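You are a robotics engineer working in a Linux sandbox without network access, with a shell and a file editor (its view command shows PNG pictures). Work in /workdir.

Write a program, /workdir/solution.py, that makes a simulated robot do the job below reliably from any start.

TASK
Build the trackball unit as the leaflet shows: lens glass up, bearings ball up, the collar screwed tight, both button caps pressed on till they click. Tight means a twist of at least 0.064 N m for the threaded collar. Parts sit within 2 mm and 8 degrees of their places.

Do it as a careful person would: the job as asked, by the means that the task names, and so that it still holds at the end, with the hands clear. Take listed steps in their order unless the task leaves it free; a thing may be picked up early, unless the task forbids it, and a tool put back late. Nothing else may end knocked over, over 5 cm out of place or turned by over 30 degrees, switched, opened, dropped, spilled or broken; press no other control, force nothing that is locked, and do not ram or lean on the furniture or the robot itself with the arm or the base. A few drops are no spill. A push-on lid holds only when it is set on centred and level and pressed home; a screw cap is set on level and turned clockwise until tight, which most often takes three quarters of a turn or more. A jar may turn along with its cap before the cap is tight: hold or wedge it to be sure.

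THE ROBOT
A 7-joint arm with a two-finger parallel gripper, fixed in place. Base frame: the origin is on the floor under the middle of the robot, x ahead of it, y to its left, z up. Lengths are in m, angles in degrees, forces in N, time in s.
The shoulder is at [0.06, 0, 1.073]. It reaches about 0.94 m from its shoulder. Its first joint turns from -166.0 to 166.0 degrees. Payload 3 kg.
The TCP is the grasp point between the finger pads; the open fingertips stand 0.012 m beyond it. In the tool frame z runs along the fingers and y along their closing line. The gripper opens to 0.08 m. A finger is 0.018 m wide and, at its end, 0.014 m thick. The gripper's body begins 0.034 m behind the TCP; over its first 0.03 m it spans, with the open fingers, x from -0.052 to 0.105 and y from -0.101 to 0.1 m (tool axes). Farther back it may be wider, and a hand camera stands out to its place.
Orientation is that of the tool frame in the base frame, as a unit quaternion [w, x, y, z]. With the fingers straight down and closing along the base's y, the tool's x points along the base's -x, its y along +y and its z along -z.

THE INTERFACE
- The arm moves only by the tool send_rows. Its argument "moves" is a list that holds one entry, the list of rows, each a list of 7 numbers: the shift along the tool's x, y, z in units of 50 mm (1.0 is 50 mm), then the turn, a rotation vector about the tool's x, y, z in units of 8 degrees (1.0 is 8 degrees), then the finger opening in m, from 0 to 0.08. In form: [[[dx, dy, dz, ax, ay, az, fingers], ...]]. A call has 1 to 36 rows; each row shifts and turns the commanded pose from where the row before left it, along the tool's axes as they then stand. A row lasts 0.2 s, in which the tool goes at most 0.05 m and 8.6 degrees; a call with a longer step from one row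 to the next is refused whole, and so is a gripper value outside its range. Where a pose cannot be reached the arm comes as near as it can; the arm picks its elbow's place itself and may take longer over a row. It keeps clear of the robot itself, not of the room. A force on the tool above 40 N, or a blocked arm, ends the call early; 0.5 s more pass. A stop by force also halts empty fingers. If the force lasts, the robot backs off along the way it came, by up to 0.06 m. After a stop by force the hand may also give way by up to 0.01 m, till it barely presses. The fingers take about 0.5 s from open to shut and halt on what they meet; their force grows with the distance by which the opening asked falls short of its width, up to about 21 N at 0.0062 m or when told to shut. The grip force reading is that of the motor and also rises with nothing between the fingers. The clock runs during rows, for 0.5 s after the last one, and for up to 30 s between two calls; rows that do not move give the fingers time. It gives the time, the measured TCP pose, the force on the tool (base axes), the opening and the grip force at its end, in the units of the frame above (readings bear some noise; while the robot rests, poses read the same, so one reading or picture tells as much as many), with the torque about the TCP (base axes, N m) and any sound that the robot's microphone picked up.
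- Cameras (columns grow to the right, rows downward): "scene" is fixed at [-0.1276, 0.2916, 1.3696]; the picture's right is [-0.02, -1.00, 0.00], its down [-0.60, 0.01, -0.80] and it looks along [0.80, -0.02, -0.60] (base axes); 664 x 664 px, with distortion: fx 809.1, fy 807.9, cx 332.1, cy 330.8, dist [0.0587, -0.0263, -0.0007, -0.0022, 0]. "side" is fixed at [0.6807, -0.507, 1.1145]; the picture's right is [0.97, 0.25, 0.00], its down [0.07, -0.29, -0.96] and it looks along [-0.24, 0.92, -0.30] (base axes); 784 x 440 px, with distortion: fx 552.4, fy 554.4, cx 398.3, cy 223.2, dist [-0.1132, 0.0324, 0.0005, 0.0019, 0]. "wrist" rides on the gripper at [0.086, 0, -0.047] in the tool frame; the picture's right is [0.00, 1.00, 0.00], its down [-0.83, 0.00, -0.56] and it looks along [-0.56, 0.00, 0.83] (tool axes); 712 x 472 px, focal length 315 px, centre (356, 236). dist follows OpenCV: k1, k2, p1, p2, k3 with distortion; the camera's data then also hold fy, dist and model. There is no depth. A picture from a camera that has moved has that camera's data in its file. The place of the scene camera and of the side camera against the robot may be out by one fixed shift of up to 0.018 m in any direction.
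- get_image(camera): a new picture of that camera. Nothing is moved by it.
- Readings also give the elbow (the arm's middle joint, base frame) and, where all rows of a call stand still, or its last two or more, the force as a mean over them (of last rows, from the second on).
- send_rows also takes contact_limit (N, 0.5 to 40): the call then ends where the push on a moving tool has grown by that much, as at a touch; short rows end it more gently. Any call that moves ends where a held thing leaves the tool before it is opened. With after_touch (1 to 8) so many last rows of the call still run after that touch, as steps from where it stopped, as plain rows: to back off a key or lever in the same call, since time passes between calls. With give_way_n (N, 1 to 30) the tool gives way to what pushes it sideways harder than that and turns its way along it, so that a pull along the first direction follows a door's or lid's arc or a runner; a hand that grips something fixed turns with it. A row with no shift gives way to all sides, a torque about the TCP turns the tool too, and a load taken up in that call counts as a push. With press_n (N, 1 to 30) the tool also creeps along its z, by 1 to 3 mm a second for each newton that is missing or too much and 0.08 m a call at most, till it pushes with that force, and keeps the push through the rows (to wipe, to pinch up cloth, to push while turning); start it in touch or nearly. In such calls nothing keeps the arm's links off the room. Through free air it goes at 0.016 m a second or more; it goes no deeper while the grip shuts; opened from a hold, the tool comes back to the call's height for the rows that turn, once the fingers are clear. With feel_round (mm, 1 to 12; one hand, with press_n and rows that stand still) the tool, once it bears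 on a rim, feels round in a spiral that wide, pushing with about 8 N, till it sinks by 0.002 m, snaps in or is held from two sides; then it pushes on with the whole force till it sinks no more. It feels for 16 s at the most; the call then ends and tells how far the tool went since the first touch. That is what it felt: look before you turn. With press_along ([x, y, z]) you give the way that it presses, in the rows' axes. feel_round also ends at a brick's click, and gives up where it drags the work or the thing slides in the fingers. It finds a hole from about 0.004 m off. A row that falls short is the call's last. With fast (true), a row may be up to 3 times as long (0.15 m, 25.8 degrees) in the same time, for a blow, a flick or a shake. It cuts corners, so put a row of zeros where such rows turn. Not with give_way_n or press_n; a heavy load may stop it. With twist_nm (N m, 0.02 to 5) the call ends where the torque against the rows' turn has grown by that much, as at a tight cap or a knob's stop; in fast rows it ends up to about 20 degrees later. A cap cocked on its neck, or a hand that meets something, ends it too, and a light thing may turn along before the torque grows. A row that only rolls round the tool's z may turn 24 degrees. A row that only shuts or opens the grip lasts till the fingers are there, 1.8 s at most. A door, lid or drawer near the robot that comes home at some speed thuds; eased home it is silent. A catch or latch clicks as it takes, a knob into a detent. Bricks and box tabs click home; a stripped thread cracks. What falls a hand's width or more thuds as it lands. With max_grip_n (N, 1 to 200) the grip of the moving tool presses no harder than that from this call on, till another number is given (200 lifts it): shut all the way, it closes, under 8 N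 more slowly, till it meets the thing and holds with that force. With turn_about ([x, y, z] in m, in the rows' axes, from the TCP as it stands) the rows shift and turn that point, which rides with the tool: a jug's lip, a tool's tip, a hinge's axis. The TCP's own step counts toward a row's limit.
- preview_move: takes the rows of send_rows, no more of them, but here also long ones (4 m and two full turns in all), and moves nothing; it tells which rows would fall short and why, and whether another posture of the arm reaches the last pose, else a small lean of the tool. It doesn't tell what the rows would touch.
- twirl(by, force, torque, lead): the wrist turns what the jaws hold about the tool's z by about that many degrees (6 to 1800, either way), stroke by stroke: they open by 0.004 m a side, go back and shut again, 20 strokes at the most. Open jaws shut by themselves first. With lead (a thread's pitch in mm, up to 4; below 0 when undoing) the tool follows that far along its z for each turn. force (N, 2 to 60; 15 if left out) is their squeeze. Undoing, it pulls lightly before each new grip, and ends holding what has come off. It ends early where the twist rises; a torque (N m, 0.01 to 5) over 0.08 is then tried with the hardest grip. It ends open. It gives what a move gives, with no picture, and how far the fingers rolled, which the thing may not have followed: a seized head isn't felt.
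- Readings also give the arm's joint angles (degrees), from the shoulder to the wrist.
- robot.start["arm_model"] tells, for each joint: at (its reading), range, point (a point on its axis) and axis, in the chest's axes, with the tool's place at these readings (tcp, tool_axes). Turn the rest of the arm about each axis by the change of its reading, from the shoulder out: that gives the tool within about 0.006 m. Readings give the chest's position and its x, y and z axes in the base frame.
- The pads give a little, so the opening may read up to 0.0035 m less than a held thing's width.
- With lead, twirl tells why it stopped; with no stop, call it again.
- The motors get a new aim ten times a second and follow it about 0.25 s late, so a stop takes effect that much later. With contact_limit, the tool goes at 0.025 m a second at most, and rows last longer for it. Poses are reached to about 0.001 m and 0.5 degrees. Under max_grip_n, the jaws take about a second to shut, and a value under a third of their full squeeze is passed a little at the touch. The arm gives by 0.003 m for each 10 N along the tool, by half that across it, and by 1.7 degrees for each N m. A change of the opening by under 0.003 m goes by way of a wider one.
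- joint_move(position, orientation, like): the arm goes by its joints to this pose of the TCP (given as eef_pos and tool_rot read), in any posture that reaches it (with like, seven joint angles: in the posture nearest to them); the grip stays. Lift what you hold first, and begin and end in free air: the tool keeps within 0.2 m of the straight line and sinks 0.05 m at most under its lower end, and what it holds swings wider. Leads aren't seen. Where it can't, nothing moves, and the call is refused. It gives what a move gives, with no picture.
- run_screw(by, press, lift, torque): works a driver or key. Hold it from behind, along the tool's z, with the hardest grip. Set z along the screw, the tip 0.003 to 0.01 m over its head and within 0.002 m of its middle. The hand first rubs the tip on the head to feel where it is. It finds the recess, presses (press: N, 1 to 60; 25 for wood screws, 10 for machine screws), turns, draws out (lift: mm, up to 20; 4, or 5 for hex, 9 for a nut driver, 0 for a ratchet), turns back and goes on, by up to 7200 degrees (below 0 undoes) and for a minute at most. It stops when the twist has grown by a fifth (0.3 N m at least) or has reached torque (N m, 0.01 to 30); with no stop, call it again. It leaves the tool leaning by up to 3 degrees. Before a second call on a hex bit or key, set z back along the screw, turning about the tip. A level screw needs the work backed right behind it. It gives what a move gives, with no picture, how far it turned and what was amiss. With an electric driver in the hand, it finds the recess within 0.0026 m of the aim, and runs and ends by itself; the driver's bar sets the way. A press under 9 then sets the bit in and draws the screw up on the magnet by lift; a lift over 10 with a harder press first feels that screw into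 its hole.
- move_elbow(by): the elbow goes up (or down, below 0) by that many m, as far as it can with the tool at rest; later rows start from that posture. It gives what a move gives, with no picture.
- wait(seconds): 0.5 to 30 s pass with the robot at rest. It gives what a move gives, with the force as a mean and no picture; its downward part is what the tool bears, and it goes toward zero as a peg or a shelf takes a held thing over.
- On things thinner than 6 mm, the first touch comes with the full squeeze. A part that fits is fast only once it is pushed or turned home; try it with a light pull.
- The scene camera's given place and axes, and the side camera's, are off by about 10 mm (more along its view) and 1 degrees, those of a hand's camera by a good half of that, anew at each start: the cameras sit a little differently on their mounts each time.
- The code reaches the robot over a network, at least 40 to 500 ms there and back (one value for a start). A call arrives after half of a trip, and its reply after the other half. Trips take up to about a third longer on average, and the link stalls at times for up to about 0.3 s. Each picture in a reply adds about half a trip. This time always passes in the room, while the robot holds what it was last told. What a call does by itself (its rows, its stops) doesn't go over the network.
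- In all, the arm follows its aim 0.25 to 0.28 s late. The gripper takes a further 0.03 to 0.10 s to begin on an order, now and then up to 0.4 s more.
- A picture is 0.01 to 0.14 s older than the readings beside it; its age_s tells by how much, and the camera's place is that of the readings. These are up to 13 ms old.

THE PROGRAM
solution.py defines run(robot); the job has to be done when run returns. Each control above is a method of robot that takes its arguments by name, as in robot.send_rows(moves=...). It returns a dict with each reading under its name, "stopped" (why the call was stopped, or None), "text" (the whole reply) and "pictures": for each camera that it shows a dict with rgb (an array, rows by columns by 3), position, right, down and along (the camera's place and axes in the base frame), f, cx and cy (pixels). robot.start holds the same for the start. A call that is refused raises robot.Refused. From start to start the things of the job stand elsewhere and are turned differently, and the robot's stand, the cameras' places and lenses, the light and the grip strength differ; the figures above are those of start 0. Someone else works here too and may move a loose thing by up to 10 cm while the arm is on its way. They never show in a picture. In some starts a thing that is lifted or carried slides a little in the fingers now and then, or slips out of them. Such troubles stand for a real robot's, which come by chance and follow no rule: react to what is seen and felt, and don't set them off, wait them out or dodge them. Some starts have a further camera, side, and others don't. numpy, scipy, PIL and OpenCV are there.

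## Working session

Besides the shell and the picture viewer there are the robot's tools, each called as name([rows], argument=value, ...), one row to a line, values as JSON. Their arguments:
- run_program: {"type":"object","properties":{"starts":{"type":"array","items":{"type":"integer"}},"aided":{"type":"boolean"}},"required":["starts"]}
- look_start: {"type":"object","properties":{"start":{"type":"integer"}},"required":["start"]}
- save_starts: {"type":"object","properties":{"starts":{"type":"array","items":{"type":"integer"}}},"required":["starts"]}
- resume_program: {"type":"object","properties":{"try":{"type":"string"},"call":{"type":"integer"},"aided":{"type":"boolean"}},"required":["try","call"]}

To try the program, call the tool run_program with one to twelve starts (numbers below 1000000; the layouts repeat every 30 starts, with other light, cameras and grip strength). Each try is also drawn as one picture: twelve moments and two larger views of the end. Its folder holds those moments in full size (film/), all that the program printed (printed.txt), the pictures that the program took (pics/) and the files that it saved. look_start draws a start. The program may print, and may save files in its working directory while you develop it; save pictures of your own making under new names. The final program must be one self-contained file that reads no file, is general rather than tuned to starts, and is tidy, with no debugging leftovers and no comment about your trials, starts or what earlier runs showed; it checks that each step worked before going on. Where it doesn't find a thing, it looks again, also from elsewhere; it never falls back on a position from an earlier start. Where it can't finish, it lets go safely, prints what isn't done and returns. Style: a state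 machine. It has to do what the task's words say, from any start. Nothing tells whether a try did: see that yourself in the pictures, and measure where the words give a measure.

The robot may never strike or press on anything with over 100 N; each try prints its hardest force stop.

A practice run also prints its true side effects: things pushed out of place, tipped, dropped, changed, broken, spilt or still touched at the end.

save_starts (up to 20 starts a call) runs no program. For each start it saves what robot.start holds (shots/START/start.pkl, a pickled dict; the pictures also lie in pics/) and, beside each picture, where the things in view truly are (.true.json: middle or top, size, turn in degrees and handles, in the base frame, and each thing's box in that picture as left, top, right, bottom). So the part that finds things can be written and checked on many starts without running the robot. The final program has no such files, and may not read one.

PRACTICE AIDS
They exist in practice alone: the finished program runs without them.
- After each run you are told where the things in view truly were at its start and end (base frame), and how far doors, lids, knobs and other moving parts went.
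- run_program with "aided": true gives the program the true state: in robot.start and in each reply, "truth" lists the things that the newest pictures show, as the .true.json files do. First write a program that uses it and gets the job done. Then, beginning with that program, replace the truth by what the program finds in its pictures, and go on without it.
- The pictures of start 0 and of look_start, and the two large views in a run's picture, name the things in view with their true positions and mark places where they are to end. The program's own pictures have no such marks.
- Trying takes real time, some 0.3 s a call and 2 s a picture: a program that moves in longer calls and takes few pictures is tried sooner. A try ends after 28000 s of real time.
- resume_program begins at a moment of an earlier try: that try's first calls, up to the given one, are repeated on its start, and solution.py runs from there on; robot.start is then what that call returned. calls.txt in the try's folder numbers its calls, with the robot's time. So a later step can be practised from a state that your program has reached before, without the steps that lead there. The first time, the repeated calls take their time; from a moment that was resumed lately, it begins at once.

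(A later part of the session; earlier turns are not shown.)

```bash
cd /workdir && grep -E "board0" runs/051_start179/dev.log | grep -v -E ">>|refit foot" | sed -n 1,60p | cut -c1-150 | sed 's/np.float64//g'; grep -E "collar7" runs/051_start171/dev.log | grep -v -E "refit" | sed -n 1,40p | cut -c1-150 | sed 's/np.float64//g'
```

```text
17 survey:board0 found 0.82 0.85 0.89
25 calibrate:board0 feet 0.69 0.90 0.82
32 find_part:board0 target [((0.9584903792878698), (0.0))]
37 pick:board0  refit board d [0.49, 0.03, 0.0] 0.08 s 0.79
40 pick:board0  take [1.22, -0.0, 8.62] [0.1, 0.06] 89.93 s 0.79 w 43.20
43 insert:board0  load 0.81 False [-0.2, 0.03, -0.12] 179.68
43 insert:board0  check_load [1.02, 0.03, 8.5] [-0.31, 0.06] 89.78 s 0.81 w 43.20
45 insert:board0    down -0.70 [0.09, -0.21, -1.67]
46 insert:board0    down 0.10 [0.23, 0.25, -3.22]
47 insert:board0    down 1.59 [-0.68, -1.14, -3.91]
48 insert:board0    down 3.29 [0.58, 0.06, -3.69]
49 insert:board0    down 3.69 [1.27, 0.14, -6.03]
49 insert:board0 peck False [-1.9, -0.09, 3.7] [1.28, 0.14, -6.03]
54 insert:board0    down 0.49 [0.19, -0.08, -0.18]
55 insert:board0    down 1.79 [-0.15, 0.19, 0.01]
56 insert:board0    down 3.49 [-0.68, -0.36, -1.81]
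57 insert:board0    down 3.49 [-1.6, 0.29, -4.33]
57 insert:board0 peck False [-0.19, -0.45, 3.49] [-1.58, 0.3, -4.33]
61 insert:board0    down -1.01 [0.05, 0.16, 0.01]
62 insert:board0    down 0.99 [0.06, -0.1, 0.17]
63 insert:board0    down 2.99 [0.36, 0.16, -0.0]
64 insert:board0    down 3.99 [0.91, -0.17, -2.25]
65 insert:board0    down 4.29 [1.6, -0.1, -4.82]
65 insert:board0 peck False [0.15, -0.08, 4.29] [1.61, -0.1, -4.82]
69 insert:board0    down -0.11 [-0.3, -0.12, 0.14]
70 insert:board0    down 0.99 [-0.23, 0.16, 0.39]
71 insert:board0    down 3.09 [-0.3, -0.01, -0.03]
72 insert:board0    down 3.29 [-0.12, 0.01, -2.02]
73 insert:board0    down 4.09 [2.33, 1.02, -6.26]
73 insert:board0 peck False [-1.11, -0.27, 4.1] [2.33, 1.02, -6.25]
78 insert:board0    down -0.51 [0.29, -0.28, 0.2]
79 insert:board0    down 1.69 [-0.1, 0.08, -0.01]
80 insert:board0    down 2.49 [-0.1, 0.01, 0.15]
81 insert:board0    down 3.59 [0.12, 0.04, -0.01]
82 insert:board0    down 4.19 [1.97, 1.37, -4.69]
82 insert:board0 peck False [-0.29, 0.32, 4.19] [1.99, 1.36, -4.68]
88 insert:board0    down -0.91 [0.06, 0.12, 0.16]
89 insert:board0    down 0.39 [-0.05, 0.08, -0.18]
90 insert:board0    down 2.69 [-0.16, 0.05, 0.08]
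91 insert:board0    down 3.59 [0.09, 0.14, 0.12]
92 insert:board0    down 4.30 [0.49, 0.35, -2.4]
93 insert:board0    down 4.39 [2.63, 0.23, -6.36]
93 insert:board0 peck False [-0.26, -0.38, 4.39] [2.65, 0.23, -6.35]
96 insert:board0  load 0.14 False [0.19, -0.0, 0.24] 179.82
99 insert:board0  load again 0.04 False [-0.0, 0.0, -0.24] 179.70
99 insert:board0  check_load [1.02, 0.03, 8.5] [-0.31, 0.06] 89.78 s 0.81 w 43.10
99 insert:board0 TROUBLE the board is askew in the fingers
102 put_aside:board0  load 0.04 False [-0.04, -0.0, -0.47] 179.66
105 put_aside:board0  load again 0.05 False [-0.03, 0.0, -0.39] 179.70
105 put_aside:board0  check_load [1.02, 0.03, 8.5] [-0.31, 0.06] 89.78 s 0.81 w 43.10
115 examine_foot:board0 foot [0.05, 0.09, 0.0] -0.06 0.86
122 find_part:board0 target [((0.9068224131500233), (0.0))]
126 pick:board0  refit board d [-0.58, -0.37, 0.0] 0.05 s 0.90
131 pick:board0  take [-0.79, 0.0, 11.92] [0.13, -0.1] 89.81 s 0.90 w 43.30
134 insert:board0  load 0.89 False [-0.09, 0.04, 0.58] 179.89
134 insert:board0  check_load [-0.87, 0.04, 12.49] [-0.06, -0.1] 88.49 s 0.89 w 43.30
140 insert:board0    down -0.82 [-0.39, 0.07, 0.08]
141 insert:board0    down 1.38 [-0.13, -0.09, -0.03]
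142 insert:board0    down 2.28 [-0.4, 0.48, -0.23]
143 insert:board0    down 4.58 [-1.69, -0.32, -1.13]
206 find_part:collar7 >> t=395.2 real=420 cpu=44
210 find_part:collar7 target []
210 find_part:collar7 >> t=403.3 real=425 cpu=45
216 find_part:collar7 target [((0.7320593545556842), (0.0))]
216 pick:collar7 >> t=420.5 real=435 cpu=46
224 pick:collar7  take [0.33, 0.12, 33.38] [-0.01, -0.26] -132.85 s 0.71 w 53.70
224 insert:collar7 >> t=441.2 real=443 cpu=47
225 insert:collar7 TROUBLE stopped in row 8: the held thing left the tool; the commanded pose is now the measured one
225 recover:collar7 >> t=443.5 real=445 cpu=47
227 examine_foot:collar7 >> t=445.5 real=446 cpu=47
233 examine_foot:collar7 foot [0.06, -0.18, 0.0] 0.09 0.88
233 examine_foot:collar7 seen [0.38, 0.11, 5.0] 0.55 0.06 0.17
233 search:collar7 >> t=458.1 real=457 cpu=49
241 examine_foot:collar7 >> t=488.9 real=471 cpu=51
247 examine_foot:collar7 foot [0.03, -0.02, 0.0] -0.03 0.90
247 examine_foot:collar7 seen [-0.11, -0.2, 0.15] 0.33 -0.23 0.64
247 place_foot:collar7 >> t=502.6 real=480 cpu=52
247 find_part:collar7 >> t=502.6 real=480 cpu=52
253 find_part:collar7 target [((0.7961491863985892), (0.0))]
253 pick:collar7 >> t=521.3 real=489 cpu=54
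261 pick:collar7  take [-0.36, 0.02, 33.59] [-0.1, -0.05] -134.13 s 0.72 w 53.20
261 insert:collar7 >> t=542.8 real=499 cpu=55
264 insert:collar7  load 0.55 True [-0.06, 0.02, 5.9] 179.94
267 insert:collar7  load again 0.34 False [0.22, 0.02, -0.23] 179.82
267 insert:collar7  check_load [-0.36, 0.02, 33.59] [-0.1, -0.05] -134.13 s 0.72 w 52.80
267 insert:collar7 TROUBLE the collar is askew in the fingers
267 recover:collar7 >> t=556.0 real=514 cpu=55
268 put_aside:collar7 >> t=557.0 real=515 cpu=55
271 put_aside:collar7  load 0.56 True [-0.11, 0.05, 6.32] 179.74
274 put_aside:collar7  load again 0.64 True [-0.18, 0.1, 6.33] 179.75
274 put_aside:collar7  check_load [-0.54, 0.13, 39.92] [-0.24, -0.05] -133.85 s 0.64 w 52.80
278 examine_foot:collar7 >> t=577.4 real=536 cpu=56
284 examine_foot:collar7 foot [-0.15, 0.09, 0.0] -0.00 0.93
284 examine_foot:collar7 seen [-0.27, -0.24, 0.21] 0.39 0.51 0.65
284 place_foot:collar7 >> t=589.8 real=544 cpu=58
284 find_part:collar7 >> t=589.8 real=544 cpu=58
292 find_part:collar7 target [((0.8653490316793122), (0.0))]
292 pick:collar7 >> t=619.3 real=559 cpu=59
298 pick:collar7  take [-0.51, -0.0, 33.29] [0.0, 0.0] -121.04 s 0.69 w 53.70
298 insert:collar7 >> t=632.8 real=567 cpu=60
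```

```bash
cd /workdir && grep -E "TROUBLE.*(left the)" runs/0[1-5]*/dev.log | sed -E 's#runs/([0-9]+)_start([0-9]+)/dev.log:([0-9]+) ([a-z_]+):([a-z ]+)[0-9] TROUBLE (stopped in )?#\1 \2 \3 \4 \5 #' | cut -c1-50 | awk '{k=$5; n[k]++; l[k]=l[k]" "$1"/"$2} END{for(k in n) print k,n[k],l[k]}'; ls runs | awk -F_ '{print $1}' | uniq -c | awk '{printf "%s:%s ",$2,$1}'
```

```text
orange 2  030/66 051/168
board 15  021/69 021/69 021/69 021/69 021/73 021/73 029/90 029/90 030/69 031/66 032/97 037/127 038/141 042/147 051/170
white 5  016/0 021/74 028/89 037/124 037/128
lens 1  037/128
bearing 14  021/74 021/75 021/75 023/78 023/85 023/85 029/97 031/66 031/66 032/97 034/77 034/77 034/77 034/93
carrier 5  020/62 023/77 032/98 037/133 038/140
collar 4  034/90 037/129 051/170 051/171
003:1 004:1 005:1 006:1 007:1 008:1 009:1 010:1 011:1 012:1 013:1 014:2 015:12 016:1 017:1 018:2 019:2 020:4 021:12 022:1 023:12 025:1 027:1 028:2 029:11 030:2 031:2 032:12 033:1 034:6 035:1 036:2 037:12 038:12 039:1 040:1 041:2 042:2 043:12 044:1 045:1 046:1 047:1 048:1 049:1 050:1 051:12 
```

```bash
cd /workdir; ls; ls src; wc -l src/*; cat mk.py
```

```text
mk.py
pics
runs
shots
solution.py
src
start0
tmp
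00_head.py
05_shapes.py
10_arm.py
20_view.py
25_fit.py
30_find.py
40_world.py
50_plan.py
60_hand.py
70_task.py
dev_survey.py
dev_tail.py
   112 src/00_head.py
   221 src/05_shapes.py
   143 src/10_arm.py
   158 src/20_view.py
   128 src/25_fit.py
   303 src/30_find.py
   227 src/40_world.py
   224 src/50_plan.py
   174 src/60_hand.py
   465 src/70_task.py
    22 src/dev_survey.py
    85 src/dev_tail.py
  2262 total
"""mk.py [final | RUN CALL]: assembles solution.py"""
import os,glob,sys,re,pickle,base64
src='\n'.join(open(f).read().rstrip('\n')+'\n\n' for f in sorted(glob.glob('/workdir/src/[0-9]*.py'))).rstrip('\n')+'\n'
if sys.argv[1:]==['final']: src=re.sub(r'(?m)^ *self\.note\(.*\n','',src)
else:
    body=src[src.index('class Builder'):]
    states=sorted(set(re.findall(r'self\.(\w+)(?![\w(.\[])',body)+['find_work','give_up'])&set(re.findall(r'    def (\w+)\(self\):',body))-{'step','sunk_by','straighten'})
    tail=open('/workdir/src/dev_tail.py').read(); res='None'; c0=0
    if sys.argv[1:]:
        ns={}; exec(src+'\nCALL0=0\n'+tail,ns)
        L=pickle.load(open(glob.glob(f'/workdir/runs/{sys.argv[1]}*/log.pkl')[0],'rb')); c0=int(sys.argv[2])
        st=ns['_loads'](L['snaps'][c0]); st['world'].top_view=ns['_loads'](L['top'])
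        if sys.argv[3:]: st['_state']=sys.argv[3]
        tv=st['world'].top_view
        if tv is not None:
            tv.__dict__={k:v.astype('float32') for k,v in tv.__dict__.items() if k in ('points','level','red','blue')}
        pickle.dump(ns['_dumps'](st),open('/workdir/tmp/resume.pkl','wb'))
        import zlib
        res=f"base64.b64encode(__import__('zlib').decompress(base64.b64decode({base64.b64encode(zlib.compress(ns['_dumps'](st)))!r})))"
    src+=tail+f'FAULTS={os.environ.get("FAULTS",0)}\nWEIGHTS={os.environ.get("WEIGHTS",[1,1,1,.5,.5,.5,1.3,1.3,1,1])}\nSTATES={states!r}\nCALL0={c0}\nRESUME={res}\n'
if os.environ.get('EXP'): src+=open(os.environ['EXP']).read()
open('/workdir/solution.py','w').write(src); compile(src,'solution.py','exec'); print(len(src))
```

```bash
cd /workdir; python3 mk.py final; cat src/00_head.py src/05_shapes.py src/10_arm.py
```

```text
105389
"""Builds the trackball unit that the leaflet shows.

Lengths are in millimetres and angles in degrees; only class Arm and class View talk in metres.
"""
import itertools
from contextlib import suppress
from copy import copy
from dataclasses import dataclass, field, replace
from functools import cached_property, partial

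import cv2
import numpy as np
from scipy import ndimage
from scipy.optimize import least_squares
from scipy.spatial import ConvexHull, KDTree
from scipy.spatial.transform import Rotation

UP = np.array([0.0, 0.0, 1.0])
SHOULDER = np.array([60.0, 0.0, 1073.0])
UPPER_ARM, FOREARM = 326.5, 392.5
NOMINAL_TABLE = 740.0


class Trouble(Exception):
    """A step did not work; the state machine looks again and decides what to do."""


# ---------------------------------------------------------------- geometry

def rot_z(angle):
    c, s = np.cos(np.radians(angle)), np.sin(np.radians(angle))
    return np.array([[c, -s, 0], [s, c, 0], [0, 0, 1]])


def rot_y(angle):
    c, s = np.cos(np.radians(angle)), np.sin(np.radians(angle))
    return np.array([[c, 0, s], [0, 1, 0], [-s, 0, c]])


def polar(radius, angle, z=0.0):
    return rot_z(angle) @ [radius, 0, z]


def bearing_of(vector):
    return np.degrees(np.arctan2(vector[1], vector[0]))


def azimuth(point):
    return bearing_of(point - SHOULDER)


def around_robot(radius, angle, z):
    return SHOULDER * [1, 1, 0] + polar(radius, angle, z)


def wrap(angle, low=-180.0, period=360.0):
    return (angle - low) % period + low


def flat(vector):
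    """Horizontal length."""
    return np.hypot(vector[..., 0], vector[..., 1])


@dataclass(frozen=True)
class Pose:
    """A tool pose: fingers down, turned by yaw, the camera's side lifted by pitch."""
    p: np.ndarray
    yaw: float
    pitch: float = 0.0

    @property
    def R(self):
        return rot_z(self.yaw) @ np.diag([-1.0, 1.0, -1.0]) @ rot_y(self.pitch)

    def shifted(self, by):
        return replace(self, p=self.p + by)

    def at_height(self, z):
        return replace(self, p=np.array([self.p[0], self.p[1], z]))

    def turned(self, angle, pivot):
        return Pose(pivot + rot_z(angle) @ (self.p - pivot), self.yaw + angle, self.pitch)

    def unwound(self):
        """The same pose with its yaw in the range that the last joint covers."""
        ahead = azimuth(self.p)
        return replace(self, yaw=ahead + wrap(self.yaw - ahead, -135))

    def towards(self, other, share):
        return Pose(self.p + share * (other.p - self.p), self.yaw + share * (other.yaw - self.yaw),
                    self.pitch + share * (other.pitch - self.pitch))

    def steps_to(self, other, shift, turn):
        count = max(np.linalg.norm(other.p - self.p) / shift,
                    np.hypot(other.yaw - self.yaw, other.pitch - self.pitch) / turn, 1)
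        count = int(np.ceil(count - 1e-6))
        return [self.towards(other, (i + 1) / count) for i in range(count)]

    def spare_reach(self):
        """How much farther the arm could stretch; negative where the pose is out of reach or may flip the wrist."""
        along = self.R[:, 2]
        flange = self.p - 207 * along - SHOULDER
        outward = flange - along * (flange @ along)
        wrist = flange - 88 * outward / np.linalg.norm(outward)
        span = np.linalg.norm(wrist)
        elbow_up = np.arccos(min(1, (FOREARM ** 2 + span ** 2 - UPPER_ARM ** 2) / (2 * FOREARM * span)))
        forearm_dip = np.degrees(np.arctan2(-wrist[2], flat(wrist)) + elbow_up) + 12
        bend = np.degrees(np.arctan2(-along[2], along @ polar(1, bearing_of(wrist)))) - forearm_dip
        if not -108 <= self.yaw - azimuth(self.p) <= 198 or abs(self.pitch) > 13 and bend < 4:
            return -100.0
        return UPPER_ARM + FOREARM - span
# ---------------------------------------------------------------- shapes

def circle(radius, z, at=(0, 0), count=36):
    angles = np.arange(count) * 2 * np.pi / count
    return np.c_[at[0] + radius * np.cos(angles), at[1] + radius * np.sin(angles), np.full(count, z)]


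def lathe(*profile, at=(0, 0)):
    """Points of a body of revolution with these (radius, z) rings."""
    return np.vstack([circle(radius, z, at) for radius, z in profile])


def sphere(radius, z):
    return lathe(*[(radius * np.cos(a), z + radius * np.sin(a)) for a in np.radians(np.arange(-85, 90, 10))])


def slab(half_x, half_y, corner, *profile):
    """Points of a rounded rectangle with these (inset, z) rings."""
    rings = []
    for inset, z in profile:
        arc = circle(corner - inset, z)
        rings.append(arc + np.sign(arc.round(6)) * [half_x - corner, half_y - corner, 0])
    return np.vstack(rings)


def box(x, y, z):
    return np.array(list(itertools.product(x, y, z)), float)


def finger_bodies(opening):
    """Convex pieces of the two fingers in the tool frame."""
    inner = opening / 2
    tip = box((-9, 9), (inner - 1, inner + 14.5), (12, -8))
    shank = np.vstack([box((-9, 9), (inner + 3, inner + 16), (10,)),
                       box((-10.5, 10.5), (inner + 9, inner + 27), (-40,))])
    return [piece * [1, side, 1] for piece in (tip, shank) for side in (1, -1)]


# Edge contrasts: weights on red, green and blue by which the inside exceeds the outside.
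BRIGHT = np.array([0.3, 0.6, 0.1])
DARK = -BRIGHT
WARM = np.array([1.0, 0.0, -1.0])
AMBER = np.array([0.4, 0.0, -1.0])
RED = np.array([0.3, -0.9, -0.1])
COLD = np.array([-0.7, -0.3, 0.0])


@dataclass(eq=False)
class Kind:
    """A sort of thing, with its origin in the middle of its underside."""
    name: str
    bodies: list            # convex pieces that it is made of
    outline: list           # (convex piece, contrast) pairs whose edges show: the body, then marks on top
    colour: object = None   # test on (level, redness, blueness)
    count: int = 1
    knob: tuple = None      # height and radius of a mirror ball on it, which shows no steady edge

    @cached_property
    def points(self):
        return np.vstack(self.bodies)

    @cached_property
    def skin(self):
        """Points all over its convex hull."""
        corners = self.points[ConvexHull(self.points).simplices].transpose(1, 0, 2)
        points = np.vstack([a + share * (b - a) for share in np.arange(0, 1, 0.04)
                            for a, b in itertools.permutations(corners, 2)])
        return points[np.unique(np.round(points), axis=0, return_index=True)[1]]

    @cached_property
    def height(self):
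        return self.points[:, 2].max()

    @cached_property
    def half(self):
        return self.points[:, :2].max(0)

    @cached_property
    def tipping(self):
        """The tilt beyond which it falls on its side."""
        return np.degrees(np.arctan2(self.half.min(), self.height / 2))

    @cached_property
    def prisms(self):
        """Its pieces as upright prisms with round corners: (middle, half size, corner radius)."""
        prisms = []
        for body in self.bodies:
            middle, half = (body.max(0) + body.min(0)) / 2, np.ptp(body, axis=0) / 2
            corner = (half[:2].sum() - abs(body - middle)[:, :2].sum(1).max()) / (2 - np.sqrt(2))
            prisms.append((middle, half, min(corner, *half[:2])))
        return prisms


def simple_kind(name, body, contrast, colour, marks=(), count=1):
    return Kind(name, [body], [(body, contrast), *marks], colour, count)


def surroundings(level, stride):
    """The brightness that prevails round each pixel."""
    return cv2.resize(ndimage.median_filter(level[stride // 2::stride, stride // 2::stride], 13), level.shape[::-1])


def ivory(level, red, blue):
    bright = level > 1.15 * np.clip(surroundings(level, 12), 0.65, 1)
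    return bright & (abs(blue + 0.06) < 0.045) & (abs(red - 0.04) < 0.04)


def glassy(level, red, blue):
    return (level > 0.22) & (blue - red > 0.12) & (red > -0.55) & (abs(blue - 0.1) < 0.15)


def black_or_glassy(level, red, blue):
    black = (level < np.clip(0.6 * surroundings(level, 7), 0.1, 0.36)) & (red > -0.55)
    return black | glassy(level, red, blue)


PINS = [polar(17.5, angle) for angle in (30, 150)]
POCKETS = [polar(13, angle) for angle in (90, 210, 330)]
SWITCHES = [polar(47, angle) for angle in (0, 180)]
PLATE_TOP, BOSS_TOP, PIN_TOP, TRAY_FLOOR, BOARD_STAND = 16.0, 24.0, 35.0, 4.0, 13.0

PLATE = slab(64, 38, 16, (6, 0), (0, 3.2), (0, 14), (1.5, PLATE_TOP))
HOUSINGS = [box((-3.83, 3.83), (-9.83, 9.83), (PLATE_TOP, 22.2)) + at for at in SWITCHES]
PLUNGERS = [box((-1.47, 1.47), (-6.97, -3.03), (22.5, 23.0)) + at for at in SWITCHES]
BOSS = lathe((23, PLATE_TOP), (23, BOSS_TOP))
FOOT = Kind("foot", [PLATE, *HOUSINGS, BOSS, *[lathe((2, BOSS_TOP), (2, PIN_TOP), at=at) for at in PINS]],
            [(PLATE, DARK), *[(body, DARK) for body in HOUSINGS], *[(body, BRIGHT) for body in PLUNGERS]])
TRAY = Kind("tray", [slab(90, 75, 7, (0, 0), (0, 9.5))], [(slab(90, 75, 7, (0.4, 8.4)), BRIGHT)])
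STAND = Kind("board stand", [lathe((16, 0), (16, BOARD_STAND - TRAY_FLOOR))], [])
LEAFLET_LEAN = np.tan(np.radians(30))
LEAFLET_FACE = np.array([[x, y, z] for x in (-210, 210) for y, z in ((2, 3.5), (150, 260))], float)
LEAFLET = Kind("leaflet", [np.vstack([LEAFLET_FACE, box((-210, 210), (-1, 196), (0,))])], [(LEAFLET_FACE, BRIGHT)])

BOARD = simple_kind("board", lathe((22, 0), (22, 1.6)), COLD,
                    lambda level, red, blue: (blue > 0.3) & (red < -0.1),
                    [(circle(3.3, 1.6, at), WARM) for at in PINS])
CARRIER = simple_kind("carrier", lathe((22, 0), (22, 14)), WARM,
                      lambda level, red, blue: (abs(blue + 0.2) < 0.1) & (abs(red - 0.09) < 0.08) & (level > 0.4),
                      [(circle(6.11, 14), DARK), *[(circle(5.11, 14, at), DARK) for at in POCKETS],
                       *[(circle(2.18, 14, at), DARK) for at in PINS]])
LENS = simple_kind("lens", lathe((5.7, 0), (5.9, 1), (5.9, 13)), DARK, black_or_glassy, [(circle(4.27, 13), BRIGHT)])
BEARING = Kind("bearing", [np.vstack([lathe((5, 0), (5, 11.5)), sphere(3, 13)])],
               [(lathe((4.65, 0), (4.97, 0.4), (4.97, 10.6), (3.35, 12.05)), AMBER), (circle(2.86, 12.1), -WARM)],
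               lambda level, red, blue: (blue < -0.27) & (abs(red - 0.18) < 0.17), count=3, knob=(13, 3.5))
BALL = Kind("ball", [sphere(17, 17)], [(sphere(16.7, 17), RED)], lambda level, red, blue: (red > 0.6) & (blue > -0.25))
COLLAR = simple_kind("collar", lathe((27, 0), (27.1, 30), (26.3, 36), (23.9, 44), (19.4, 52)), COLD,
                     lambda level, red, blue: (red < -0.45) & (blue < 0.27))
CAP_BODY = slab(9.85, 19.8, 4.1, (0, 0), (0, 10.5), (0.4, 11.4), (1.3, 11.85))
ORANGE_CAP = simple_kind("orange cap", CAP_BODY, AMBER, lambda level, red, blue: (red > 0.4) & (blue < -0.3))
WHITE_CAP = simple_kind("white cap", CAP_BODY, 4 * WARM + 0.3 * BRIGHT, ivory, [(slab(9.85, 19.8, 4.1, (0.3, 11.2)), BRIGHT)])
SHADED_CAP = simple_kind("white cap in the hand's shadow", CAP_BODY, DARK, None)
SOCKET = simple_kind("socket", box((-4, 4), (-10, 10), (0,)), DARK, None)   # in the underside of a cap
PARTS = (BOARD, COLLAR, BALL, CARRIER, ORANGE_CAP, WHITE_CAP, BEARING, LENS)
CAPS, SMALL, KEYED = (ORANGE_CAP, WHITE_CAP), (LENS, BEARING), (BOARD, CARRIER, ORANGE_CAP, WHITE_CAP)


@dataclass(eq=False)
class Thing:
    kind: Kind
    p: np.ndarray
    R: np.ndarray = field(default_factory=lambda: np.eye(3))
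    score: float = 0.0
    sunk: float = -np.inf   # level below which it is out of sight

    @property
    def yaw(self):
        return bearing_of(self.R[:, 0])

    @property
    def tilt(self):
        return np.degrees(np.arccos(np.clip(self.R[2, 2], -1, 1)))

    @property
    def middle(self):
        return self.at(UP * self.kind.height / 2)

    @property
    def bottom(self):
        return self.at(self.kind.points)[:, 2].min()

    @property
    def top(self):
        return self.at(self.kind.points)[:, 2].max()

    @property
    def bodies(self):
        return [self.at(body) for body in self.kind.bodies]

    def at(self, local):
        return local @ self.R.T + self.p

    def local(self, points):
        return (points - self.p) @ self.R

    def within(self, origin, axes):
        """This thing as seen from a frame."""
        return replace(self, p=(self.p - origin) @ axes, R=axes.T @ self.R)

    def carried(self, origin, axes):
        """The reverse of within."""
        return replace(self, p=origin + axes @ self.p, R=axes @ self.R)

    def moved(self, shift=0.0, turn=np.eye(3)):
        """Shifted, and turned about its middle."""
        return replace(self, p=self.middle + shift + turn @ (self.p - self.middle), R=turn @ self.R)


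def resting(kind, xy, floor, R):
    """A thing with its middle over xy that rests on this level."""
    thing = Thing(kind, np.zeros(3), R)
    return thing.moved(np.array([*(xy[:2] - thing.middle[:2]), floor - thing.bottom]))


def settled(thing, floor):
    """How a thing comes to rest when it is let go just over a level."""
    leaning = polar(1, bearing_of(thing.R[:, 2]) + 90)
    tilt = 90 if abs(thing.tilt - 90) < 90 - thing.kind.tipping else 180 * (thing.tilt > 90)
    turn = Rotation.from_rotvec(leaning * (tilt - thing.tilt), degrees=True)
    return resting(thing.kind, thing.middle, floor, turn.as_matrix() @ thing.R)


# ---------------------------------------------------------------- the arm

LIGHT_TOUCH = 1.4   # N
GIVE = 0.3          # mm that the arm gives for each N


def tool_place(reply):
    return 1000 * np.array(reply["eef_pos"])


def tool_axes(reply):
    w, x, y, z = reply["tool_rot"]
    return Rotation.from_quat([x, y, z, w]).as_matrix()


class Arm:
    """Sends rows and keeps track of the pose that the arm was last told to take."""

    def __init__(self, robot):
        self.robot = robot
        self.reply = robot.start
        self.opening = 80.0
        self.squeeze = 200
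        self.clicked = False
        self.aim = self.measured()
        self.aim_axes = self.axes

    @property
    def p(self):
        return tool_place(self.reply)

    @property
    def axes(self):
        return tool_axes(self.reply)

    @property
    def width(self):
        return 1000 * self.reply["grip_width"]

    @property
    def force(self):
        return np.array(self.reply.get("mean force", self.reply["wrist_force"]))

    @property
    def twist(self):
        """The torque against a clockwise turn, in N m."""
        return self.reply["wrist_torque"][2]

    @property
    def twisted(self):
        """Whether the elbow or the wrist has drifted to where the arm loses reach."""
        angles = self.reply["joint angles"]
        return abs(angles[2]) > 48 or abs(angles[4]) > 105

    def measured(self):
        axes = self.axes
        yaw = bearing_of(axes[:, 1]) - 90
        return Pose(self.p, yaw, np.degrees(np.arctan2(axes[2, 0], -axes[2, 2]))).unwound()

    def send(self, rows, **options):
        """Runs the rows; returns why they were stopped, or None."""
        for first in range(0, len(rows), 36):
            batch = [[float(value) for value in row] for row in rows[first:first + 36]]
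            self.reply = self.robot.send_rows(moves=[batch], max_grip_n=self.squeeze, **options)
            self.clicked |= any(word in str(self.reply.get("heard")) for word in ("snap", "click"))
            if self.reply["stopped"]:
                return self.reply["stopped"]
            if "out of reach" in self.reply["text"]:
                return "a pose is out of reach"
        return None

    def move(self, *poses, shift=40, turn=8, rest=0, **options):
        """Goes through the poses in straight lines; returns why it was stopped, or None."""
        rows = []
        for goal in poses:
            for pose in self.aim.steps_to(goal, shift, turn):
                step = self.aim_axes.T @ (pose.p - self.aim.p) / 50
                twist = Rotation.from_matrix(self.aim_axes.T @ pose.R).as_rotvec(degrees=True) / 8
                rows.append([*step, *twist, self.opening / 1000])
                self.aim, self.aim_axes = pose, pose.R
        stopped = self.send(rows + [[0] * 6 + [self.opening / 1000]] * rest, **options)
        if stopped:
            self.aim_here()
        return stopped

    def glide(self, *poses, **options):
        """A move that should meet nothing."""
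        stopped = self.move(*poses, **options)
        if stopped:
            raise Trouble(stopped)

    def roll(self, angle, pace, **options):
        """Turns about the tool's own axis, clockwise as seen from above; returns why it was stopped, or None."""
        count = int(np.ceil(abs(angle) / pace))
        stopped = self.send([[0, 0, 0, 0, 0, angle / count / 8, self.opening / 1000]] * count, **options) if count else None
        self.aim_here()
        return stopped

    def untwist(self, pose):
        """Goes to a pose by the joints, with the elbow up and the wrist straight."""
        x, y, z, w = Rotation.from_matrix(pose.R).as_quat().tolist()
        self.reply = self.robot.joint_move(position=(pose.p / 1000).tolist(), orientation=[w, x, y, z],
                                           like=[float(azimuth(pose.p)), 5, 0, 130, 0, 45, 0])
        self.aim_here()

    def aim_here(self):
        self.aim, self.aim_axes = self.measured(), self.axes

    def settle(self, goal, within):
        """Comes down onto a pose, and again with the miss allowed for, until it is hit closely or something is felt."""
        self.glide(goal.shifted(4 * UP), rest=2)
        miss = 0.3 * (self.p - self.aim.p) * [1, 1, 0]
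        for _ in range(5):
            self.glide(goal.shifted(2.5 * UP - miss), goal.shifted(-miss), rest=2)
            if flat(self.p - goal.p) < within or self.force[2] > LIGHT_TOUCH:
                return
            miss += 0.7 * (self.p - goal.p)

    def lower(self, z, limit):
        """Goes straight down to z, or until it touches something; returns whether it touched."""
        drop = self.p[2] - z
        stages = [self.aim.shifted(UP * (left - drop)) for left in (4.5, 3, 1.5) if left < drop - 1]
        return bool(self.move(*stages, self.aim.shifted(-UP * drop), shift=2.5, contact_limit=limit))

    def press(self, force, **options):
        """Pushes straight down with the fingers shut on what they hold."""
        self.send([[0] * 7] * 6, press_n=force, press_along=(-UP @ self.axes).tolist(), **options)
        self.aim_here()

    def ease_off(self):
        """Takes the weight off fingertips that bear on something, since they would catch on it as they move."""
        if self.force[2] > LIGHT_TOUCH:
            self.glide(self.aim.shifted(UP * np.clip(GIVE * self.force[2], 0.8, 1.5)), rest=2)

    def rise_to(self, z):
        self.glide(self.aim.shifted(UP * max(0, z - self.p[2])), shift=8, rest=2)

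    def grip(self, opening, squeeze=None):
        self.opening = float(np.clip(opening, 0, 80))
        self.squeeze = squeeze or self.squeeze
        self.send([[0] * 6 + [self.opening / 1000]])
```

```bash
cd /workdir; cat src/20_view.py src/25_fit.py
```

```text
# ---------------------------------------------------------------- the hand camera

CAMERA_PLACE = np.array([85.8, 0.0, -47.2])
CAMERA_AXES = rot_y(-34.234) @ rot_z(90)
MOUNT_SPREAD = np.array([6, 6, 8, 0.7, 0.7, 0.7])


@dataclass
class Optics:
    """What all pictures of the hand camera share."""
    mount: np.ndarray = field(default_factory=lambda: np.zeros(6))  # error of its seat: shift, turn
    table_colour: np.ndarray = field(default_factory=lambda: np.full(3, 128.0))


class View:
    """A picture of the hand camera, with the readings of the resting arm."""

    def __init__(self, picture, reply, optics):
        self.rgb = np.ascontiguousarray(picture["rgb"])
        self.focal = picture["f"]
        self.centre = np.array([picture["cx"], picture["cy"]])
        self.given_place = 1000 * np.asarray(picture["position"], float)
        self.given_axes = Rotation.from_matrix(
            np.array([picture["right"], picture["down"], picture["along"]]).T).as_matrix()
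        self.tcp, self.tool_axes = tool_place(reply), tool_axes(reply)
        self.opening = 1000 * reply["grip_width"]
        self.optics = optics
        self.masks = {}

    def in_tool_frame(self):
        """The same picture, for things that ride with the tool."""
        view = copy(self)
        view.given_place = (self.given_place - self.tcp) @ self.tool_axes
        view.given_axes = self.tool_axes.T @ self.given_axes
        view.tcp, view.tool_axes = np.zeros(3), np.eye(3)
        return view

    @cached_property
    def tone(self):
        """The picture with the table's colour scaled to 1."""
        return (self.rgb / self.optics.table_colour).astype(np.float32)

    @cached_property
    def linear(self):
        return self.tone ** 2.2

    @cached_property
    def colours(self):
        """Brightness, and how much redder and bluer than the table each pixel is."""
        red, green, blue = cv2.split(cv2.GaussianBlur(self.tone, (0, 0), 0.7) + 0.02)
        return green, np.log(red / green), np.log(blue / green)

    def mask_of(self, kind):
        if kind not in self.masks:
            self.masks[kind] = kind.colour(*self.colours)
        return self.masks[kind]

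    def camera(self, mount=None):
        mount = self.optics.mount if mount is None else mount
        turn = cv2.Rodrigues(np.radians(mount[3:]))[0]
        return self.given_place + self.given_axes @ mount[:3], self.given_axes @ turn

    def project(self, points, mount=None):
        place, axes = self.camera(mount)
        local = (points - place) @ axes
        return local[..., :2] / np.maximum(local[..., 2:], 1.0) * self.focal + self.centre

    def rays(self, pixels, mount=None):
        place, axes = self.camera(mount)
        local = (np.asarray(pixels, float) - self.centre) / self.focal
        rays = np.concatenate([local, np.ones_like(local[..., :1])], -1) @ axes.T
        return place, rays / np.linalg.norm(rays, axis=-1, keepdims=True)

    def on_level(self, pixels, z):
        place, rays = self.rays(pixels)
        return place + rays * ((z - place[2]) / np.minimum(rays[..., 2:], -0.02))

    def cover(self, bodies, grow=0):
        """Mask of the pixels that these convex bodies cover."""
        mask = np.zeros(self.rgb.shape[:2], np.uint8)
        place, axes = self.camera()
        for points in bodies:
            points = points[(points - place) @ axes[:, 2] > 5]
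            if len(points) > 2:
                hull = cv2.convexHull(np.clip(self.project(points), -4000, 4000).astype(np.float32))
                cv2.fillConvexPoly(mask, np.round(hull * 8).astype(np.int32), 1, shift=3)
        if grow:
            mask = cv2.dilate(mask, np.ones((2 * grow + 1, 2 * grow + 1), np.uint8))
        return mask > 0

    def open_pixels(self, bodies=()):
        """Mask of the pixels that neither the fingers nor these bodies (a list, or a function of the view) hide."""
        fingers = [part @ self.tool_axes.T + self.tcp for part in finger_bodies(self.opening)]
        mask = ~self.cover([*fingers, *(bodies(self) if callable(bodies) else bodies)], grow=2)
        mask[:2] = mask[-2:] = mask[:, :2] = mask[:, -2:] = False
        return mask


def sample(image, pixels, smooth=cv2.INTER_LINEAR):
    """The image at these pixel positions; zero outside it."""
    grid = pixels.reshape(len(pixels), -1, 2).astype(np.float32)
    values = cv2.remap(image.astype(np.float32, copy=False), grid[..., 0], grid[..., 1], smooth)
    return values.reshape(pixels.shape[:-1] + image.shape[2:])


def matched_features(views):
    """Pixel pairs that show the same spot: (first view, second view, pixels, pixels)."""
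    sift = cv2.SIFT_create(1500, contrastThreshold=0.02, enable_precise_upscale=True)
    found = []
    for view in views:
        grey = cv2.cvtColor(view.rgb, cv2.COLOR_RGB2GRAY)
        points, codes = sift.detectAndCompute(grey, None)
        found.append((np.array([point.pt for point in points]), codes))
    pairs = []
    for i, j in itertools.combinations(range(len(views)), 2):
        if min(len(found[i][0]), len(found[j][0])) < 2:
            continue
        best = [(a.queryIdx, a.trainIdx) for a, b in cv2.BFMatcher().knnMatch(found[i][1], found[j][1], k=2)
                if a.distance < 0.75 * b.distance]
        if best:
            first, second = np.array(best).T
            pairs.append((views[i], views[j], found[i][0][first], found[j][0][second]))
    return pairs


def triangulate(pairs, mount):
    """The points where the paired rays meet, their miss in pixels, and which of them can be real."""
    points, misses, real = [], [], []
    for first, second, pixels_a, pixels_b in pairs:
        (from_a, a), (from_b, b) = first.rays(pixels_a, mount), second.rays(pixels_b, mount)
        normal = np.cross(a, b)
        square = np.maximum((normal ** 2).sum(1), 1e-9)
        along_a = (np.cross(from_b - from_a, b) * normal).sum(1) / square
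        along_b = (np.cross(from_b - from_a, a) * normal).sum(1) / square
        points.append((from_a + a * along_a[:, None] + from_b + b * along_b[:, None]) / 2)
        gap = normal @ (from_b - from_a) / np.sqrt(square)
        misses.append(gap * first.focal / np.hypot(along_a, along_b))
        real.append((square > 0.01) & (np.minimum(along_a, along_b) > 140) & (np.maximum(along_a, along_b) < 900))
    return np.vstack(points), np.concatenate(misses), np.concatenate(real)


def calibrate_on_features(views, mount):
    """Sets mount so that the views agree; returns the spots of the scene that they agree on."""
    pairs = matched_features(views)
    if not pairs:
        return np.zeros((0, 3))
    for tolerance in (25, 8, 3, 1.5):
        _, miss, real = triangulate(pairs, mount)
        used = real & (abs(miss) < tolerance)

        def residuals(trial):
            return np.r_[triangulate(pairs, trial)[1][used], 0.4 * trial / MOUNT_SPREAD]

        mount[:] = least_squares(residuals, mount, loss="cauchy", f_scale=tolerance / 4).x
    points, miss, real = triangulate(pairs, mount)
    return points[real & (abs(miss) < 1)]


# ---------------------------------------------------------------- fitting outlines to edges

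def silhouette(view, body, spacing):
    """Points along the outline of a convex body, with their outward normals in the picture."""
    pixels = view.project(body)
    first = cv2.convexHull(pixels.astype(np.float32), returnPoints=False).ravel()
    second = np.roll(first, -1)
    sides = pixels[second] - pixels[first]
    lengths = np.maximum(np.linalg.norm(sides, axis=1), 1e-9)
    ends = np.cumsum(lengths)
    count = int(np.clip(ends[-1] / spacing, 12, 160))
    marks = (np.arange(count) + 0.5) * ends[-1] / count
    side = np.searchsorted(ends, marks)
    back = ((ends[side] - marks) / lengths[side])[:, None]
    normals = np.c_[sides[:, 1], -sides[:, 0]] / lengths[:, None]
    normals *= np.sign((normals * (pixels[first] - pixels[first].mean(0))).sum(1))[:, None]
    return body[first[side]] * back + body[second[side]] * (1 - back), normals[side]


def nearest_edges(view, pixels, normals, contrast, reach):
    """How far along each normal the edge lies, and how clear it is (0 to 1)."""
    steps = np.arange(-reach - 1, reach + 1.01, 0.25)
    line = pixels[:, None] + steps[:, None] * normals[:, None]
    beside = 0.7 * normals[:, None, ::-1] * [1, -1]
    profile = sum(sample(view.linear, line + k * beside, cv2.INTER_CUBIC) for k in (-1, 0, 1)) / 3
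    slope = -4 * ndimage.gaussian_filter1d((profile * contrast[:, None]).sum(2), 2.5, axis=1, order=1)
    clarity = slope / (ndimage.gaussian_filter1d(profile.mean(2), 4, axis=1) + 0.03)
    peaks = (slope >= np.roll(slope, 1, 1)) & (slope >= np.roll(slope, -1, 1))
    peaks[:, :3] = peaks[:, -3:] = False
    merit = peaks * np.sqrt(np.maximum(clarity, 0) * np.maximum(slope, 0)) * np.exp(-0.8 * (steps / reach) ** 2)
    rows, best = np.arange(len(pixels)), np.clip(merit.argmax(1), 1, len(steps) - 2)
    before, peak, after = (slope[rows, best + k] for k in (-1, 0, 1))
    offsets = steps[best] + np.clip((before - after) / np.minimum(before - 2 * peak + after, -1e-9) / 8, -0.25, 0.25)
    return offsets, (merit[rows, best] > 0) * np.clip(clarity[rows, best] / 0.08 - 0.25, 0, 1)


def edge_evidence(view, thing, visible, reach):
    """Visible outline points of a thing: (points, normals, offsets of the edges, their clarity)."""
    eye = view.camera()[0]
    top_shows = (eye - thing.middle) @ thing.R[:, 2] > 10
    found = [(*silhouette(view, thing.at(body), 2.5), contrast)
             for body, contrast in thing.kind.outline[:None if top_shows else 1]]
    points, normals = (np.vstack([entry[k] for entry in found]) for k in (0, 1))
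    contrast = np.vstack([np.tile(entry[2], (len(entry[0]), 1)) for entry in found])
    pixels = view.project(points)
    shown = (sample(visible, pixels) > 0.99) & (points[:, 2] > thing.sunk)
    if thing.kind.knob:
        to_knob = thing.at(UP * thing.kind.knob[0]) - points
        to_eye = (eye - points) / np.linalg.norm(eye - points, axis=1, keepdims=True)
        shown &= ((to_knob * to_eye).sum(1) < 1) | (np.linalg.norm(np.cross(to_knob, to_eye), axis=1) > thing.kind.knob[1])
    if not shown.any():
        return np.zeros((0, 3)), np.zeros((0, 2)), np.zeros(0), np.zeros(0)
    return points[shown], normals[shown], *nearest_edges(view, pixels[shown], normals[shown], contrast[shown], reach)


def freedoms(shifts=(), turns=()):
    """Ways in which a thing may differ from its guess, each as long as it is likely to go."""
    return np.array([[*shift, 0, 0, 0] for shift in shifts] + [[0, 0, 0, *turn] for turn in turns], float)


ON_LEVEL = freedoms([(20, 0, 0), (0, 20, 0)], [(0, 0, 20)])
SLIGHTLY = freedoms([(3, 0, 0), (0, 3, 0)], [(0, 0, 3)])
UPRIGHT = freedoms(20 * np.eye(3), [(0, 0, 20)])
ANYHOW = freedoms(20 * np.eye(3), 20 * np.eye(3))


def displaced(thing, motion):
    return thing.moved(motion[:3], cv2.Rodrigues(np.radians(motion[3:]))[0])


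def edge_equations(view, thing, visible, reach, ways, with_mount=False):
    """Linear equations that pull the outline onto its edges, with robust weights."""
    points, normals, offsets, clarity = edge_evidence(view, thing, visible, reach)
    pixels = view.project(points)
    columns = [view.project(points + 1e-3 * (way[:3] + np.cross(np.radians(way[3:]), points - thing.middle)))
               for way in ways]
    if with_mount:
        columns += [view.project(points, view.optics.mount + 1e-3 * way) for way in np.diag(MOUNT_SPREAD)]
    slopes = np.array([((column - pixels) * normals).sum(1) * 1e3 for column in columns]).T
    return slopes, offsets, clarity


def robust_step(slopes, offsets, clarity, gone, scale):
    """Least-squares step that discounts stray edges; gone is how far the unknowns are from their guess."""
    step = np.zeros(len(gone))
    for width in (3 * scale, scale, scale, scale):
        weights = clarity / (1 + ((offsets - slopes @ step) / width) ** 2)
        step = np.linalg.solve((slopes.T * weights) @ slopes + np.eye(len(gone)), (slopes.T * weights) @ offsets - gone)
    return step


def fit(views, guess, ways=ON_LEVEL, reaches=(5, 3, 2, 2), hidden_by=()):
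    """Moves a thing until its outline lies on the edges; its score is the share that then does."""
    if not views:
        return replace(guess, score=0.0)
    masks = [view.open_pixels(hidden_by) for view in views]
    thing, gone = guess, np.zeros(len(ways))
    for reach in reaches:
        equations = [edge_equations(view, thing, mask, reach, ways) for view, mask in zip(views, masks)]
        gone = gone + robust_step(*map(np.concatenate, zip(*equations)), gone, max(0.3, reach / 6))
        thing = displaced(guess, gone @ ways)
    evidence = [edge_evidence(view, thing, mask, 2)[2:] for view, mask in zip(views, masks)]
    offsets, clarity = map(np.concatenate, zip(*evidence))
    return replace(thing, score=(clarity * np.exp(-(offsets / 0.9) ** 2)).sum() / max(len(offsets), 12))


def best_fit(views, guesses, **options):
    return max((fit(views, guess, **options) for guess in guesses), key=lambda thing: thing.score)


def calibrate_on_edges(views, things, hidden_by):
    """Refines the camera's seat together with these upright things; returns the things."""
    mount, things, size = views[0].optics.mount, list(things), len(UPRIGHT)
    for reach in (5, 4, 3, 2, 2, 2):
        equations = []
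        for view, (k, thing) in itertools.product(views, enumerate(things)):
            mask = view.open_pixels(hidden_by(view, thing))
            slopes, offsets, clarity = edge_equations(view, thing, mask, reach, UPRIGHT, with_mount=True)
            wide = np.zeros((len(slopes), size * len(things) + 6))
            wide[:, size * k:size * (k + 1)], wide[:, -6:] = slopes[:, :size], slopes[:, size:]
            equations.append((wide, offsets, clarity))
        gone = np.r_[np.zeros(size * len(things)), mount / MOUNT_SPREAD]
        step = robust_step(*map(np.concatenate, zip(*equations)), gone, max(0.3, reach / 6))
        things = [displaced(thing, way @ UPRIGHT) for thing, way in zip(things, step[:-6].reshape(-1, size))]
        mount += step[-6:] * MOUNT_SPREAD
    return things
```

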